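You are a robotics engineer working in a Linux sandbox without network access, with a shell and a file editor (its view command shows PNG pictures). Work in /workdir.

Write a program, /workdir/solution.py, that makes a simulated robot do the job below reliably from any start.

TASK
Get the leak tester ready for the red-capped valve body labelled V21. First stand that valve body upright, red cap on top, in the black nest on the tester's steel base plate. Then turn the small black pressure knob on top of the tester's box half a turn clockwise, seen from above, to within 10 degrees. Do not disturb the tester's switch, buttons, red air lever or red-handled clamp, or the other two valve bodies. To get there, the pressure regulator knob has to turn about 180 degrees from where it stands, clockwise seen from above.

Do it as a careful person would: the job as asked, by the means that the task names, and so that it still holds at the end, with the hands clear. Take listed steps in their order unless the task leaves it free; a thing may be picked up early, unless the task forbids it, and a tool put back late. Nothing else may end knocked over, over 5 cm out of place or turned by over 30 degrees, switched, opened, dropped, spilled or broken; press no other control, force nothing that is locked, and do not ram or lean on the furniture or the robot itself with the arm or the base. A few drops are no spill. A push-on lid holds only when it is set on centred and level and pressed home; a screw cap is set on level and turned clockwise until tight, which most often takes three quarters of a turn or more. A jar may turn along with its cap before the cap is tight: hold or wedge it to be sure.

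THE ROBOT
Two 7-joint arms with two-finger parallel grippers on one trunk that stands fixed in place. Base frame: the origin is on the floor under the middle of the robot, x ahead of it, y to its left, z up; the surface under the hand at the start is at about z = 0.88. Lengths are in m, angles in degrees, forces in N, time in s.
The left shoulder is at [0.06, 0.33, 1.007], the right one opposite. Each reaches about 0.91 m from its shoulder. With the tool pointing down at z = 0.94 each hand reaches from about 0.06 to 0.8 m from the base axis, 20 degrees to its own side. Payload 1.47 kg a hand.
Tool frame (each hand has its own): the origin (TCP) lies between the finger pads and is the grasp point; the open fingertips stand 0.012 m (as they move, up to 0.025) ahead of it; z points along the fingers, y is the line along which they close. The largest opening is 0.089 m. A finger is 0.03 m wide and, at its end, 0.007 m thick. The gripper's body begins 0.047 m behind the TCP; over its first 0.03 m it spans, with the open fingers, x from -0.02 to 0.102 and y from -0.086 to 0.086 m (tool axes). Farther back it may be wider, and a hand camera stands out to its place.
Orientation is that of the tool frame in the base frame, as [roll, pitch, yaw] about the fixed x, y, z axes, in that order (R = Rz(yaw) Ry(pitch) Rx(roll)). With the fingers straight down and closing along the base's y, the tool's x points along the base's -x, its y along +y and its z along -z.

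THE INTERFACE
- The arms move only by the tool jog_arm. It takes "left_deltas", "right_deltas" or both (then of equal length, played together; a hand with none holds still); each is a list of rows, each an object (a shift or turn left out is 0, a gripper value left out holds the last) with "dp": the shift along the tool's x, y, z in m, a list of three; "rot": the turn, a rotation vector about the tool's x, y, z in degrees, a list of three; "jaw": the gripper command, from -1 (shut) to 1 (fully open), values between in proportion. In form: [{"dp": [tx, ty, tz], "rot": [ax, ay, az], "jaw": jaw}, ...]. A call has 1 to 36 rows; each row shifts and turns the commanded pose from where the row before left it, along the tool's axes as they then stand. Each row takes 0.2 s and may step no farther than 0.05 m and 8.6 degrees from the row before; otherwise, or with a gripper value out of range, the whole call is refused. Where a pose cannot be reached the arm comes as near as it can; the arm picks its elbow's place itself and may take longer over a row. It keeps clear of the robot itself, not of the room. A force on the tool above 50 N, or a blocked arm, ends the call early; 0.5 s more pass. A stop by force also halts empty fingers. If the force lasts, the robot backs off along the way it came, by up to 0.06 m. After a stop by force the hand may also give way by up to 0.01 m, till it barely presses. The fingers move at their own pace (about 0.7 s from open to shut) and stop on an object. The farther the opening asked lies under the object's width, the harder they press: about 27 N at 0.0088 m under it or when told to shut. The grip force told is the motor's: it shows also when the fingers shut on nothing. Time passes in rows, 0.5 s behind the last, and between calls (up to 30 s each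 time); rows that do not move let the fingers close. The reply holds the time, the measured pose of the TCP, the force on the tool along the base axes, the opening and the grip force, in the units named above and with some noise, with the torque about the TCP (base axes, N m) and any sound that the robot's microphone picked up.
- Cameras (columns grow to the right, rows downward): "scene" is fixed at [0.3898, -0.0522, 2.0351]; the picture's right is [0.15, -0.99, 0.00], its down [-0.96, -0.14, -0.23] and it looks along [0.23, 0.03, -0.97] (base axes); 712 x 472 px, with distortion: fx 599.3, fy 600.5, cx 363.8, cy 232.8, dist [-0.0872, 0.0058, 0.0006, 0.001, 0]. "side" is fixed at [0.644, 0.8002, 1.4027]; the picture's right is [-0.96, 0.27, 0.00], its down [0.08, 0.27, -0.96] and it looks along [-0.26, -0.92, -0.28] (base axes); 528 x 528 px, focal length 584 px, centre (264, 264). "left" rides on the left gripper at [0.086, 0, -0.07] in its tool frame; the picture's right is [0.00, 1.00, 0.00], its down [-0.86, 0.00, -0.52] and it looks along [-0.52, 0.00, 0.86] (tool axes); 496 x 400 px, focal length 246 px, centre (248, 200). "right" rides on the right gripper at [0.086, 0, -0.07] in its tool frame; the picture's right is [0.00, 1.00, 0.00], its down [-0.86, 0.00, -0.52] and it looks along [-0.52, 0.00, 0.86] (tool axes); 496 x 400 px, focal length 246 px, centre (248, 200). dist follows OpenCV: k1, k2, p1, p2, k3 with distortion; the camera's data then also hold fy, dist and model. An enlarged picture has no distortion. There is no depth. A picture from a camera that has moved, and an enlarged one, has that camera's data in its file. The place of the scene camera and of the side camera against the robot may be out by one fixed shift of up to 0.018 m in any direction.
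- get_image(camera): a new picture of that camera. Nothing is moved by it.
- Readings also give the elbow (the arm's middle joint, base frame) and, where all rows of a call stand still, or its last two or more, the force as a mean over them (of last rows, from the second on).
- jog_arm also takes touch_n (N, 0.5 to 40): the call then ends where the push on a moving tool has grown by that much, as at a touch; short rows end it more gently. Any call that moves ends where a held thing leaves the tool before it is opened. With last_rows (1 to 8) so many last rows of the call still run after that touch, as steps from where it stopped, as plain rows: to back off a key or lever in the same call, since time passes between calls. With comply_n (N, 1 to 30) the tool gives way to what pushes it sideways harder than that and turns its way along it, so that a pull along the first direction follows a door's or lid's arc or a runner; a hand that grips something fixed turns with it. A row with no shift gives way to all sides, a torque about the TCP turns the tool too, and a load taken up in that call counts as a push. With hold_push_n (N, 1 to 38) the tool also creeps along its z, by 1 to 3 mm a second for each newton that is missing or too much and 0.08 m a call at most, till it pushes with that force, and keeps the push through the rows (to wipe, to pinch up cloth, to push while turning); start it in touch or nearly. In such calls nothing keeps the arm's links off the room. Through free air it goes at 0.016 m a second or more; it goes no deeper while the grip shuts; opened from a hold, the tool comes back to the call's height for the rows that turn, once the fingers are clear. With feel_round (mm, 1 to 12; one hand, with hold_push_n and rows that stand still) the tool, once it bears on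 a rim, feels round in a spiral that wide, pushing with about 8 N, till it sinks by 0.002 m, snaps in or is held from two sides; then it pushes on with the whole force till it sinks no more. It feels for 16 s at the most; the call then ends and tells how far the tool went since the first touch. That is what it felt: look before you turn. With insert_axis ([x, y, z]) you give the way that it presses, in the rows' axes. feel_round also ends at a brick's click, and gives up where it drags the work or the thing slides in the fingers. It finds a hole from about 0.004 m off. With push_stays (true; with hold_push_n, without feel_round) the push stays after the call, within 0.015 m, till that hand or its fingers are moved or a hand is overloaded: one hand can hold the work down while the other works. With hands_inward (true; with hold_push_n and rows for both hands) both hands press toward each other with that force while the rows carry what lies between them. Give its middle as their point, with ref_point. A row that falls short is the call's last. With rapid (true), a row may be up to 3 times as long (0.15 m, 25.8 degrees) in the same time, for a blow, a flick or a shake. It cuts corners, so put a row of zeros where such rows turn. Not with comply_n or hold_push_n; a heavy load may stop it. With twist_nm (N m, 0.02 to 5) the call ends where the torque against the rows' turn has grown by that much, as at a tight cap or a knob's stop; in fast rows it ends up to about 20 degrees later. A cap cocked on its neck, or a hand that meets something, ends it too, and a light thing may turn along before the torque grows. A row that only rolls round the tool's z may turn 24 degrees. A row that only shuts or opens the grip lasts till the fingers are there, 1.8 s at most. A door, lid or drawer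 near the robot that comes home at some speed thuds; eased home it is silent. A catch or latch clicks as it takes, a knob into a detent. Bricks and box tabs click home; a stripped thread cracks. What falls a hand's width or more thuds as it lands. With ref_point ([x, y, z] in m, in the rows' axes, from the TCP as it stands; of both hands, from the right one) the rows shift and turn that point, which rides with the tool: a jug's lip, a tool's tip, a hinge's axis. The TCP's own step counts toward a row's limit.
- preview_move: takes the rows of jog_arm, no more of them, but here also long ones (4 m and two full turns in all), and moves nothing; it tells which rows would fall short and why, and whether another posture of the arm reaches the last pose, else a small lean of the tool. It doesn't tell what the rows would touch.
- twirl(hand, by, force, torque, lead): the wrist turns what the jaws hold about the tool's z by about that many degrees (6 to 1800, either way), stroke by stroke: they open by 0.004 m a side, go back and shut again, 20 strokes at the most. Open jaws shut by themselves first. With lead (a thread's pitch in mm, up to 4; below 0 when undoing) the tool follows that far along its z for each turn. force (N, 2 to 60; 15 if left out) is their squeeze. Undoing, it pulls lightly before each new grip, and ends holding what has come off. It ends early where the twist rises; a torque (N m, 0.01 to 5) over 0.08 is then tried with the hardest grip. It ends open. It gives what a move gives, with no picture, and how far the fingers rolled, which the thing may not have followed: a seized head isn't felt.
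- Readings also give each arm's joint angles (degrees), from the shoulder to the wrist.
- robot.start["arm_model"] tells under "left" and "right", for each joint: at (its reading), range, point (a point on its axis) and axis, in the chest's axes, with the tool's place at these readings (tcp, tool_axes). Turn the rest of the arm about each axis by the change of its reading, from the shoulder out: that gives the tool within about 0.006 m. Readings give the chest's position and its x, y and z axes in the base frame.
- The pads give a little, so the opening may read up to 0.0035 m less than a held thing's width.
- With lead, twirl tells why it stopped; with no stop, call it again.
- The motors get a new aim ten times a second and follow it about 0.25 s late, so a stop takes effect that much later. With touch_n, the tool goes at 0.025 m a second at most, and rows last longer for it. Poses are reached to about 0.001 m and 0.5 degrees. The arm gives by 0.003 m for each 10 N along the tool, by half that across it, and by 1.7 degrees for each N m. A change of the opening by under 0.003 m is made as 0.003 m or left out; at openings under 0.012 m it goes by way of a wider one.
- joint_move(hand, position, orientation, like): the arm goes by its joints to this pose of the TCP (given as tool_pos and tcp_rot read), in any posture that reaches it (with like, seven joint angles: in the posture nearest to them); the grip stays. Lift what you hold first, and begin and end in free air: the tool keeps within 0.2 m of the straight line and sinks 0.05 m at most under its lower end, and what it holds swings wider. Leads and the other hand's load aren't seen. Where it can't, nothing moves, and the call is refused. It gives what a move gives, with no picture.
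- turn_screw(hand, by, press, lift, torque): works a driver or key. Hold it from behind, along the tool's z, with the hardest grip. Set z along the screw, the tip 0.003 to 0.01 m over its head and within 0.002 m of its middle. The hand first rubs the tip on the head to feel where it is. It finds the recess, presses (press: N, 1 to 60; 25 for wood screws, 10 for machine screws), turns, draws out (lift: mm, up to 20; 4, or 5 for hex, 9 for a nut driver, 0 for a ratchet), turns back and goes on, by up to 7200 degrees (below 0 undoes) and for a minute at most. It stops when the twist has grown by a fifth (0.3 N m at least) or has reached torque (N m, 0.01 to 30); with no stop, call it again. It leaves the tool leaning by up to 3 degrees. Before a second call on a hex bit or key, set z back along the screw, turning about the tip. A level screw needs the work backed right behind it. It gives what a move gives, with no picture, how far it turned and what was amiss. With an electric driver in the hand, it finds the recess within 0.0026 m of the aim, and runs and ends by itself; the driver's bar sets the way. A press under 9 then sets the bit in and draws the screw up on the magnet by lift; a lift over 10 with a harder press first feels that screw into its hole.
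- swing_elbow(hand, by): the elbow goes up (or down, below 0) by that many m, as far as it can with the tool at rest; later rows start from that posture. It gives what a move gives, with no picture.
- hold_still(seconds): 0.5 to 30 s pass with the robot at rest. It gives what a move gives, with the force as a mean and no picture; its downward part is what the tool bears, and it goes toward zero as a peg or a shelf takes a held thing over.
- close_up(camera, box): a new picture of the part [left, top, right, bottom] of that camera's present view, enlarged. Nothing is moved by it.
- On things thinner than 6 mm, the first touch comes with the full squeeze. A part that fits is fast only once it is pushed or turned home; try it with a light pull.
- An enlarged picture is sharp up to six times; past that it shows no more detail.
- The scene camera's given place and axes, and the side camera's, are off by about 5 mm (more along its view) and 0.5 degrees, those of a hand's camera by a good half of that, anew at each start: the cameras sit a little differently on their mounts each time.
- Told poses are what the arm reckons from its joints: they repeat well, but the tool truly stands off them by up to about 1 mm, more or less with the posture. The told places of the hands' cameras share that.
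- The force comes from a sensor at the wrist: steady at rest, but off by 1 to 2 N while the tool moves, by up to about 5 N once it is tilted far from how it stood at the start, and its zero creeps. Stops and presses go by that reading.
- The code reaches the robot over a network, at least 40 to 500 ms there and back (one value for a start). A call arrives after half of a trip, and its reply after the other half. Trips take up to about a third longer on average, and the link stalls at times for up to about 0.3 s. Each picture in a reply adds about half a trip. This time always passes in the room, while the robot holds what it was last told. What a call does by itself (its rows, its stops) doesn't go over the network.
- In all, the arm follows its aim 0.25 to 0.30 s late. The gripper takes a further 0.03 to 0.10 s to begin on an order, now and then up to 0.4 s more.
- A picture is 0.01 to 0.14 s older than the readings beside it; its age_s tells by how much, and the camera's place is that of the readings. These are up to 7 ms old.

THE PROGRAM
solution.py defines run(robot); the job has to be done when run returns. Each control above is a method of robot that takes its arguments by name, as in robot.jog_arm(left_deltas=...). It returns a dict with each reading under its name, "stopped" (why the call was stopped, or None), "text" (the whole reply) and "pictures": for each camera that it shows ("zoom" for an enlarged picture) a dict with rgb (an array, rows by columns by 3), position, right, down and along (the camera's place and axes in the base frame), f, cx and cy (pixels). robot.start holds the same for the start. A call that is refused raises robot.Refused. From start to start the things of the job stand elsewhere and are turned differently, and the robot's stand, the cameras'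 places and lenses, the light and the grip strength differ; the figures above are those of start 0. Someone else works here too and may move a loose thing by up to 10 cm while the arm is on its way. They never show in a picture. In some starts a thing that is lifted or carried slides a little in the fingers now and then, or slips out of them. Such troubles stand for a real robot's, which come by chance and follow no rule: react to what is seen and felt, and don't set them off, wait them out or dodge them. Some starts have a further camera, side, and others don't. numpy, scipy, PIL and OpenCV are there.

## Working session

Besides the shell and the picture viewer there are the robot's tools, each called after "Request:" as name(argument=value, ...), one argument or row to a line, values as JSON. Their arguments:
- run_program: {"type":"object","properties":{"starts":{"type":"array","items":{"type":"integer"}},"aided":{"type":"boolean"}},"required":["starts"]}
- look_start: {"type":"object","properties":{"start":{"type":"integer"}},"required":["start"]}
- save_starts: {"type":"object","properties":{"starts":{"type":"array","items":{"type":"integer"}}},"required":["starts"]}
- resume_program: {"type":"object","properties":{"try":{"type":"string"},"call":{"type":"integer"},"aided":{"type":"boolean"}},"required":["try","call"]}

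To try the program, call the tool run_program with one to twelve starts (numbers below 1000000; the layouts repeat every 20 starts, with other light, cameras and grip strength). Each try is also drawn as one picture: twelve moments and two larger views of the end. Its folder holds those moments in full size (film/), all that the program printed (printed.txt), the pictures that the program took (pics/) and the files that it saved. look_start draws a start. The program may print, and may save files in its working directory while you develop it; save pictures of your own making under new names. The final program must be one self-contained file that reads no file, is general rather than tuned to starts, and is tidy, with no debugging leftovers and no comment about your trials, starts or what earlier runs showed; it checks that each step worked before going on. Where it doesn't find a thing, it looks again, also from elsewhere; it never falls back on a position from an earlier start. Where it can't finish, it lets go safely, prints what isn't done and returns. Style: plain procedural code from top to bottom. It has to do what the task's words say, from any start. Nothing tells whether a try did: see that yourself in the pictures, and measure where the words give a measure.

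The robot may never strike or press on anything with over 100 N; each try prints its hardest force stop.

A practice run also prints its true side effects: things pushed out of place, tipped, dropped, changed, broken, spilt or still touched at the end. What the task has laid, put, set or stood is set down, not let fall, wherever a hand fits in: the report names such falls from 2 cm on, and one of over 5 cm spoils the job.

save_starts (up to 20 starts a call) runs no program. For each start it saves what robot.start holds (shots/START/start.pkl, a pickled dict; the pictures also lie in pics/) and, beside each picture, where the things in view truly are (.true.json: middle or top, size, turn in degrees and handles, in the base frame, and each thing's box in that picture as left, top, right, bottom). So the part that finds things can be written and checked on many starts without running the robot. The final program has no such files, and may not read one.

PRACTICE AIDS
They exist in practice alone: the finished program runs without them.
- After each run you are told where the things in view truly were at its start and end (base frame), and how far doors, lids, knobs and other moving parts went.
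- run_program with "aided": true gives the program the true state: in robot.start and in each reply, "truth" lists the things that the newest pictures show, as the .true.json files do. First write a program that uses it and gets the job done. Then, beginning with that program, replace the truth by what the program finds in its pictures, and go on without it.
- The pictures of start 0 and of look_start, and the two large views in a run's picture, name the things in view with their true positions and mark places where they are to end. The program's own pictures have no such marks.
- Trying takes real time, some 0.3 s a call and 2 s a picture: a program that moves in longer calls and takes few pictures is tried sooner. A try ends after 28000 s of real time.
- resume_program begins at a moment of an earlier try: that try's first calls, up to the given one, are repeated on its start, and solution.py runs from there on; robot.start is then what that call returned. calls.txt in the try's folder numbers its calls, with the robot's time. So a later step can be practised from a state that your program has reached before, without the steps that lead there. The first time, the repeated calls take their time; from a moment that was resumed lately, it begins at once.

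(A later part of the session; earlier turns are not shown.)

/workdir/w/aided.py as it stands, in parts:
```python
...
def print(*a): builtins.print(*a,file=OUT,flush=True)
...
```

Request:
run_program(
  starts=[0],
  aided=true,
)

```text
start 0: the program ran to its end; ended at 54 s after 40 calls; force stops 0; side effects: none; picture: runs/017_start0/film.png
truly, at the start (base frame, m): dispensing valve body middle [0.397, 0.145, 0.916], turned -86.0 degrees; leak tester nest top [0.619, -0.005, 0.904], turned -90.0 degrees; pressure regulator knob middle [0.698, -0.152, 1.094], turned to 0.0 degrees (shut 0.0, open 270.0); dispensing valve body middle [0.492, 0.14, 0.916], turned -97.0 degrees; dispensing valve body middle [0.587, 0.15, 0.916], turned -87.0 degrees; dust cap middle [0.398, 0.145, 0.948], turned -86.0 degrees; dust cap middle [0.493, 0.14, 0.948], turned -97.0 degrees
truly, at the end (base frame, m): dispensing valve body middle [0.472, 0.07, 0.916], turned -94.0 degrees; leak tester nest top [0.619, -0.005, 0.904], turned -90.0 degrees; pressure regulator knob middle [0.698, -0.152, 1.094], turned to 0.0 degrees (shut 0.0, open 270.0); dispensing valve body middle [0.492, 0.14, 0.916], turned -97.0 degrees; dispensing valve body middle [0.587, 0.15, 0.916], turned -87.0 degrees; dust cap middle [0.472, 0.07, 0.948], turned -94.0 degrees; dust cap middle [0.493, 0.14, 0.948], turned -97.0 degrees; dust cap middle [0.588, 0.15, 0.948], turned -87.0 degrees; hex key middle [0.495, -0.02, 0.881], turned -85.0 degrees; clamp pad middle [0.676, -0.005, 1.075], slid to -0.0 (shut 0.0, open 0.003); clamp bar middle [0.694, -0.005, 1.038], turned to 82.0 degrees (shut -3.0, open 90.0); toggle clamp middle [0.734, -0.005, 1.085], turned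 to 95.0 degrees (shut 0.0, open 95.0); tester power switch middle [0.638, -0.138, 0.928], turned to -25.0 degrees (shut -25.0, open 25.0); cross screwdriver middle [0.505, -0.22, 0.895], turned 86.0 degrees; valve stem middle [0.687, 0.306, 0.883], turned 175.0 degrees; test button middle [0.645, -0.215, 0.932], slid to -0.0 (shut 0.0, open 0.003)
truly, parts that move: pressure regulator knob turns from 0 (shut) to 270 (open) degrees: 0 at the start, 0 to 0 on the way, 0 at the end; clamp pad slides from 0 (shut) to 3 (open) mm: -0 at the start, -0 to -0 on the way, -0 at the end; clamp bar turns from -3 (shut) to 90 (open) degrees: 82 at the start, 82 to 82 on the way, 82 at the end; toggle clamp turns from 0 (shut) to 95 (open) degrees: 95 at the start, 95 to 95 on the way, 95 at the end; tester power switch turns from -25 (shut) to 25 (open) degrees: -25 at the start, -25 to -25 on the way, -25 at the end; test button slides from 0 (shut) to 3 (open) mm: -0 at the start, -0 to -0 on the way, -0 at the end; vent button slides from 0 (shut) to 3 (open) mm: -0 at the start, -0 to -0 on the way, -0 at the end
Not done: standing V21 in the nest and turning the knob (the body is not held by its block).
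```

```bash
cd /workdir; grep -v "pic#" runs/017_start0/out.txt | tail -12 | sed -E 's/j \[[^]]*\] //; s/\(left hand\): the force on the tool changed by as much as was aske/TOUCH/' | cut -c1-190
```

```text
     measure_grip tool in body [-1.1  0.2 61.3] lean 20.9 rel [-201.8   60.5   -8.4] (0.1s)
     plan_carry [[-202, 61, -8], [-182, 60, -8], [-143, 60, -6], [-143, 91, 35]] (0.1s)
  34.9 carry_a_stretch>move>jog l [0.4183, 0.0545, 0.9569] [180.0, 21.1, -171.9] F [0.3, 0.9, -3.7] gap 0.038  
  40.3 carry_a_stretch>carry_a_stretch>jog l [0.4769, 0.0695, 0.9996] [-180.0, 21.0, -170.5] F [0.2, 0.8, -3.6] gap 0.038  
     track_body [478.2, 69.5, 939.3] ypr[10.1, -0.5, 0.0] TRUE err [ 0.9  0.5 -0.2] yaw 9.0 tilt 1 (0.1s)
     measure_grip tool in body [-0.8  0.4 60.3] lean 20.5 rel [-142.4   75.3   35.7] (0.1s)
     plan_carry [[-142, 75, -5], [-143, 60, -5], [-143, 91, 35]] (0.1s)
  42.7 carry_a_stretch>move>jog l [0.4776, 0.0697, 0.9588] [-179.6, 20.4, -170.3] F [0.1, 0.8, -3.6] gap 0.038  
  46.4 carry_a_stretch>carry_a_stretch>jog l [0.4778, 0.0762, 0.9999] [179.9, 20.4, -169.9] F [0.5, 0.5, 0.4] gap 0.0376 stopped in row 6 TOUCHd; the c 
  48.7 let_go>release>set_opening l [0.4775, 0.0763, 0.9994] [179.9, 20.3, -169.9] F [0.4, 0.5, 0.6] gap 0.06  
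  51.5 let_go>release>jog l [0.4571, 0.0767, 1.0643] [179.9, 20.4, -169.9] F [0.2, 0.8, 0.0] gap 0.06  
  52.5 let_go>release>set_opening l [0.4572, 0.0767, 1.0643] [179.9, 20.4, -169.9] F [0.3, 0.8, 0.0] gap 0.0887  
```

Request:
run_program(
  starts=[20],
  aided=true,
)

```text
start 20: the program ran to its end; ended at 165 s after 109 calls; force stops 0; side effects: none; picture: runs/018_start20/film.png
truly, at the start (base frame, m): dispensing valve body middle [0.397, 0.145, 0.916], turned -86.0 degrees; leak tester nest top [0.619, -0.005, 0.904], turned -90.0 degrees; pressure regulator knob middle [0.698, -0.152, 1.094], turned to 0.0 degrees (shut 0.0, open 270.0); dispensing valve body middle [0.492, 0.14, 0.916], turned -97.0 degrees; dispensing valve body middle [0.587, 0.15, 0.916], turned -87.0 degrees; dust cap middle [0.398, 0.145, 0.948], turned -86.0 degrees; dust cap middle [0.493, 0.14, 0.948], turned -97.0 degrees
truly, at the end (base frame, m): dispensing valve body middle [0.62, -0.004, 0.94], turned -90.0 degrees; leak tester nest top [0.619, -0.005, 0.904], turned -90.0 degrees; pressure regulator knob middle [0.698, -0.152, 1.094], turned to 0.0 degrees (shut 0.0, open 270.0); dispensing valve body middle [0.492, 0.149, 0.916], turned -107.0 degrees; dispensing valve body middle [0.587, 0.15, 0.916], turned -87.0 degrees; dust cap middle [0.493, 0.149, 0.948], turned -107.0 degrees; dust cap middle [0.588, 0.15, 0.948], turned -87.0 degrees; dust cap middle [0.62, -0.004, 0.973], turned -90.0 degrees; clamp pad middle [0.676, -0.005, 1.075], slid to -0.0 (shut 0.0, open 0.003); hex key middle [0.495, -0.02, 0.881], turned -85.0 degrees; clamp bar middle [0.694, -0.005, 1.038], turned to 82.0 degrees (shut -3.0, open 90.0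); toggle clamp middle [0.734, -0.005, 1.085], turned to 95.0 degrees (shut 0.0, open 95.0)
truly, parts that move: pressure regulator knob turns from 0 (shut) to 270 (open) degrees: 0 at the start, 0 to 0 on the way, 0 at the end; clamp pad slides from 0 (shut) to 3 (open) mm: -0 at the start, -0 to -0 on the way, -0 at the end; clamp bar turns from -3 (shut) to 90 (open) degrees: 82 at the start, 82 to 82 on the way, 82 at the end; toggle clamp turns from 0 (shut) to 95 (open) degrees: 95 at the start, 95 to 95 on the way, 95 at the end; tester power switch turns from -25 (shut) to 25 (open) degrees: -25 at the start, -25 to -25 on the way, -25 at the end; test button slides from 0 (shut) to 3 (open) mm: -0 at the start, -0 to -0 on the way, -0 at the end; vent button slides from 0 (shut) to 3 (open) mm: -0 at the start, -0 to -0 on the way, -0 at the end
Done: V21 stands in the nest, and the knob is turned 0 degrees clockwise.
```

```bash
cd /workdir; grep -vE "pic#|track_body|plan_carry" runs/018_start20/out.txt | grep -B6 -A26 "FAULT moved" | sed -E 's/j \[[^]]*\] //; s/\(left hand\): the force on the tool changed by as much as was aske/TOUCH/; s/ \([0-9.]+s\)//' | cut -c1-165 | grep -vE "travel>jog|measure_grip"
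```

```text
  43.0 carry_a_stretch>carry_a_stretch>jog l [0.4805, 0.0868, 0.9825] [179.9, 19.6, -170.2] F [0.1, 0.1, -3.4] gap 0.0382  
  50.7 seat_body>lower_till_touch>jog l [0.4811, 0.0862, 0.9234] [-180.0, 19.7, -170.3] F [-0.1, 0.0, -2.2] gap 0.0382 stopped in row 34 TOUCHd; the  
  53.1 seat_body>release>set_opening l [0.4814, 0.0857, 0.9239] [-180.0, 19.7, -170.3] F [0.2, -1.0, 1.0] gap 0.0605  
  56.4 seat_body>release>jog l [0.4606, 0.0862, 0.9887] [180.0, 19.7, -170.2] F [0.2, 0.2, 0.0] gap 0.0605  
  57.5 seat_body>release>set_opening l [0.4606, 0.0862, 0.9887] [180.0, 19.6, -170.2] F [0.1, 0.3, 0.2] gap 0.0886  
     FAULT moved [479.5, 86.2, 880.0] ypr[10.0, 0.0, 0.0]
     loose_caps [[590.0, 152.0, 948.0], [495.0, 151.0, 948.0], [481.0, 88.0, 948.0]]
     loose_caps [[592.0, 152.0, 948.0], [494.0, 150.0, 948.0], [481.0, 87.0, 948.0]]
     body_under_cap [481.1, 87.0, 879.9] ypr[10.4, -0.4, 0.3] 1 TRUE err [ 1.9  0.7 -0.6] yaw 10.0 tilt 0
     choose_grasp [481.1, 87.0, 930.9] ypr[-169.6, 20.0, -180.0] room -0.0460
  65.6 seat_body>pick_up>jog l [0.4607, 0.0874, 0.9962] [-180.0, 19.9, -169.5] F [0.2, 0.2, 0.4] gap 0.0886  
     loose_caps [[593.0, 152.0, 948.0], [494.0, 150.0, 948.0], [481.0, 87.0, 948.0]]
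     note_new_caps [[590.0, 152.0, 948.0], [495.0, 151.0, 948.0]]
     choose_grasp [480.7, 86.7, 930.7] ypr[-169.6, -10.0, -180.0] room -0.0407
  67.6 seat_body>pick_up>set_opening l [0.4607, 0.0873, 0.9964] [-180.0, 19.9, -169.5] F [0.1, 0.3, 0.3] gap 0.0464  
  73.1 pick_up>move>jog l [0.4807, 0.0871, 0.9305] [180.0, -9.9, -169.7] F [-0.3, -0.2, 0.3] gap 0.0461  
  74.5 seat_body>pick_up>set_opening l [0.4808, 0.0868, 0.9308] [-179.9, -9.9, -169.7] F [-0.1, -0.3, 0.1] gap 0.0382  
     choose_grasp [480.2, 86.1, 931.7] ypr[-169.7, -10.0, 180.0] room -0.0397
     bare_spot [441.0, 14.5, 880.0] ypr[0.2, 0.0, 0.0]
  78.6 carry_a_stretch>move>jog l [0.4817, 0.0869, 0.989] [-180.0, -10.6, -169.7] F [-0.3, -0.1, -3.7] gap 0.0382  
  84.5 carry_a_stretch>carry_a_stretch>jog l [0.463, 0.0146, 0.9461] [179.7, -10.8, -178.0] F [-0.2, -0.2, -3.6] gap 0.0382  
  86.3 carry_a_stretch>move>jog l [0.463, 0.0146, 0.9462] [179.7, -10.8, -178.0] F [-0.1, -0.1, -3.7] gap 0.0382  
  88.4 carry_a_stretch>carry_a_stretch>jog l [0.4427, 0.015, 0.9453] [-179.7, -10.8, -179.6] F [-0.1, -0.4, -3.4] gap 0.0382  
  91.7 put_aside>lower_till_touch>jog l [0.4428, 0.0147, 0.9312] [-179.7, -10.7, -179.6] F [0.2, -0.4, -2.2] gap 0.0382 stopped in row 11 TOUCHd; the  
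  94.0 put_aside>release>set_opening l [0.4429, 0.0146, 0.9314] [-179.7, -10.7, -179.6] F [-0.1, -0.3, 0.2] gap 0.0598  
  97.2 put_aside>release>jog l [0.4228, 0.0152, 0.9967] [-179.7, -10.7, -179.6] F [-0.1, -0.1, 0.2] gap 0.0598  
  98.6 put_aside>release>set_opening l [0.4229, 0.0153, 0.9967] [-179.7, -10.7, -179.6] F [-0.2, -0.1, 0.1] gap 0.0886  
```

```bash
cd /workdir; cat w/p1.py w/p2.py > solution.py; python3 - <<'EOF'
import ast,re
src=open('/workdir/solution.py').read(); t=ast.parse(src)
names=[n.name for n in t.body if isinstance(n,(ast.FunctionDef,ast.ClassDef))]+[x.id for n in t.body if isinstance(n,ast.Assign) for x in n.targets]+[a.asname or a.name for n in t.body if isinstance(n,(ast.Import,ast.ImportFrom)) for a in n.names]
print("unused:",[n for n in names if len(re.findall(r'\b'+n+r'\b',src))<2])
import builtins
used={n.id for n in ast.walk(t) if isinstance(n,ast.Name) and isinstance(n.ctx,ast.Load)}
bound={n.id for n in ast.walk(t) if isinstance(n,ast.Name) and isinstance(n.ctx,ast.Store)}|{a.arg for n in ast.walk(t) if isinstance(n,ast.arguments) for a in n.args+[x for x in (n.kwarg,n.vararg) if x]}|{n.name for n in ast.walk(t) if isinstance(n,(ast.FunctionDef,ast.ExceptHandler))}
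print("undefined:",used-bound-set(names)-set(dir(builtins)))
print(len(src.splitlines()),"lines; longest",max(map(len,src.splitlines())), re.findall(r'truth|open\(|pickle',src))
EOF
sed -n 15,72p solution.py
```

```text
unused: []
undefined: set()
990 lines; longest 120 []
from scipy.spatial.transform import Rotation

WANTED_DIGIT = "1"                      # the labels differ only in their last character
KNOB_TURN = 180.0

BENCH_Z = 0.88
NEST_Z = BENCH_Z + 0.024
RIM = 0.0085                            # depth of the pocket
NEST_HALF = (0.0435, 0.0319)
KNOB_ON_TESTER = np.array([0.079, -0.147, 0.178])    # the knob's foot in the nest's frame
KNOB_SKIRT = (0.0209, 0.003)            # radius, height
KNOB_TOP = (0.0175, 0.0235)
BODY_WIDTH = 0.038
CAP_MIDDLE = 0.068                      # height above the body's foot
CAP_OFFSET = 0.0011                     # the cap's axis stands this far behind the middle of the foot
LABEL_MIDDLE = np.array([-0.030, 0.0, 0.032])

# What the hand has to keep off. The tester's parts as (low x, y), (high x, y), top in the nest's frame:
# base plate, its corner bolt, nest, clamp and case. A valve body as (radius, top): block, then collar with cap.
TESTER = (((-0.072, -0.340), (0.210, 0.068), -0.012), ((-0.062, 0.049), (-0.050, 0.061), -0.007),
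          ((-0.044, -0.032), (0.044, 0.032), RIM), ((0.045, -0.022), (0.170, 0.022), 0.300),
          ((0.012, -0.340), (0.260, -0.095), 0.210))
BODY_TIERS = ((0.036, 0.050), (0.018, 0.077))
MARGIN = 0.007

# The label's characters as pen strokes, in mm to the right of and below each one's own origin.
STROKES = {
    "V": [(-2.8, -6.1), (0.0, 1.0), (2.8, -6.1)],
    "1": [(-2.0, -4.7), (0.5, -6.2), (0.5, 1.0), (-2.0, 1.0), (2.7, 1.0)],
    "2": [(-2.1, -4.7), (-1.6, -5.8), (0.0, -6.3), (1.6, -5.8), (2.1, -4.5), (1.5, -3.0),
          (-1.2, -0.8), (-2.1, 1.0), (2.3, 1.0)],
    "3": [(-2.1, -4.8), (-1.5, -5.9), (0.0, -6.3), (1.5, -5.9), (2.0, -4.7), (1.3, -3.2),
          (-0.5, -2.8), (1.5, -2.3), (2.2, -0.6), (1.6, 0.7), (0.0, 1.1), (-1.6, 0.7), (-2.2, -0.5)],
}

SHOULDERS = {"left": np.array([0.06, 0.33, 1.007]), "right": np.array([0.06, -0.33, 1.007])}
FULL_OPENING = 0.0887
LOOSE_OPENING = 0.060
TIGHT_OPENING = 0.046
GRIP_OPENING = 0.029                    # full force on the block, yet too wide to catch the cap
GRIP_HEIGHT = 0.043                     # of the grasp point above the body's foot
BODY_LEAN = 20.0                        # gives the reach to the nest and keeps the wrist off the clamp
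CARRY_HEIGHT = 0.016                    # of the body's foot above the bench, at the least
CLEARANCE = 0.009                       # above the tester and the other bodies
FRONT_LANE = -0.125                     # x, in the nest's frame, of the way along the front of the base plate
SIDE_LANE = 0.060                       # y of the way over the strip of plate beside the nest
NUDGES = 0.0008 * np.array([(0, 0), (0, 0), (1, 0), (-1, 0), (0, 1), (0, -1), (1, 1), (-1, -1), (1, -1), (-1, 1)])
KNOB_LEAN = 38.0                        # the knob is beyond the reach of an upright hand
KNOB_STROKE = 47.0
ATTEMPTS = 10
STRETCHES = 14


class Trouble(Exception):
    """A step did not work; the text says how."""


# ---------------------------------------------------------------- geometry
```

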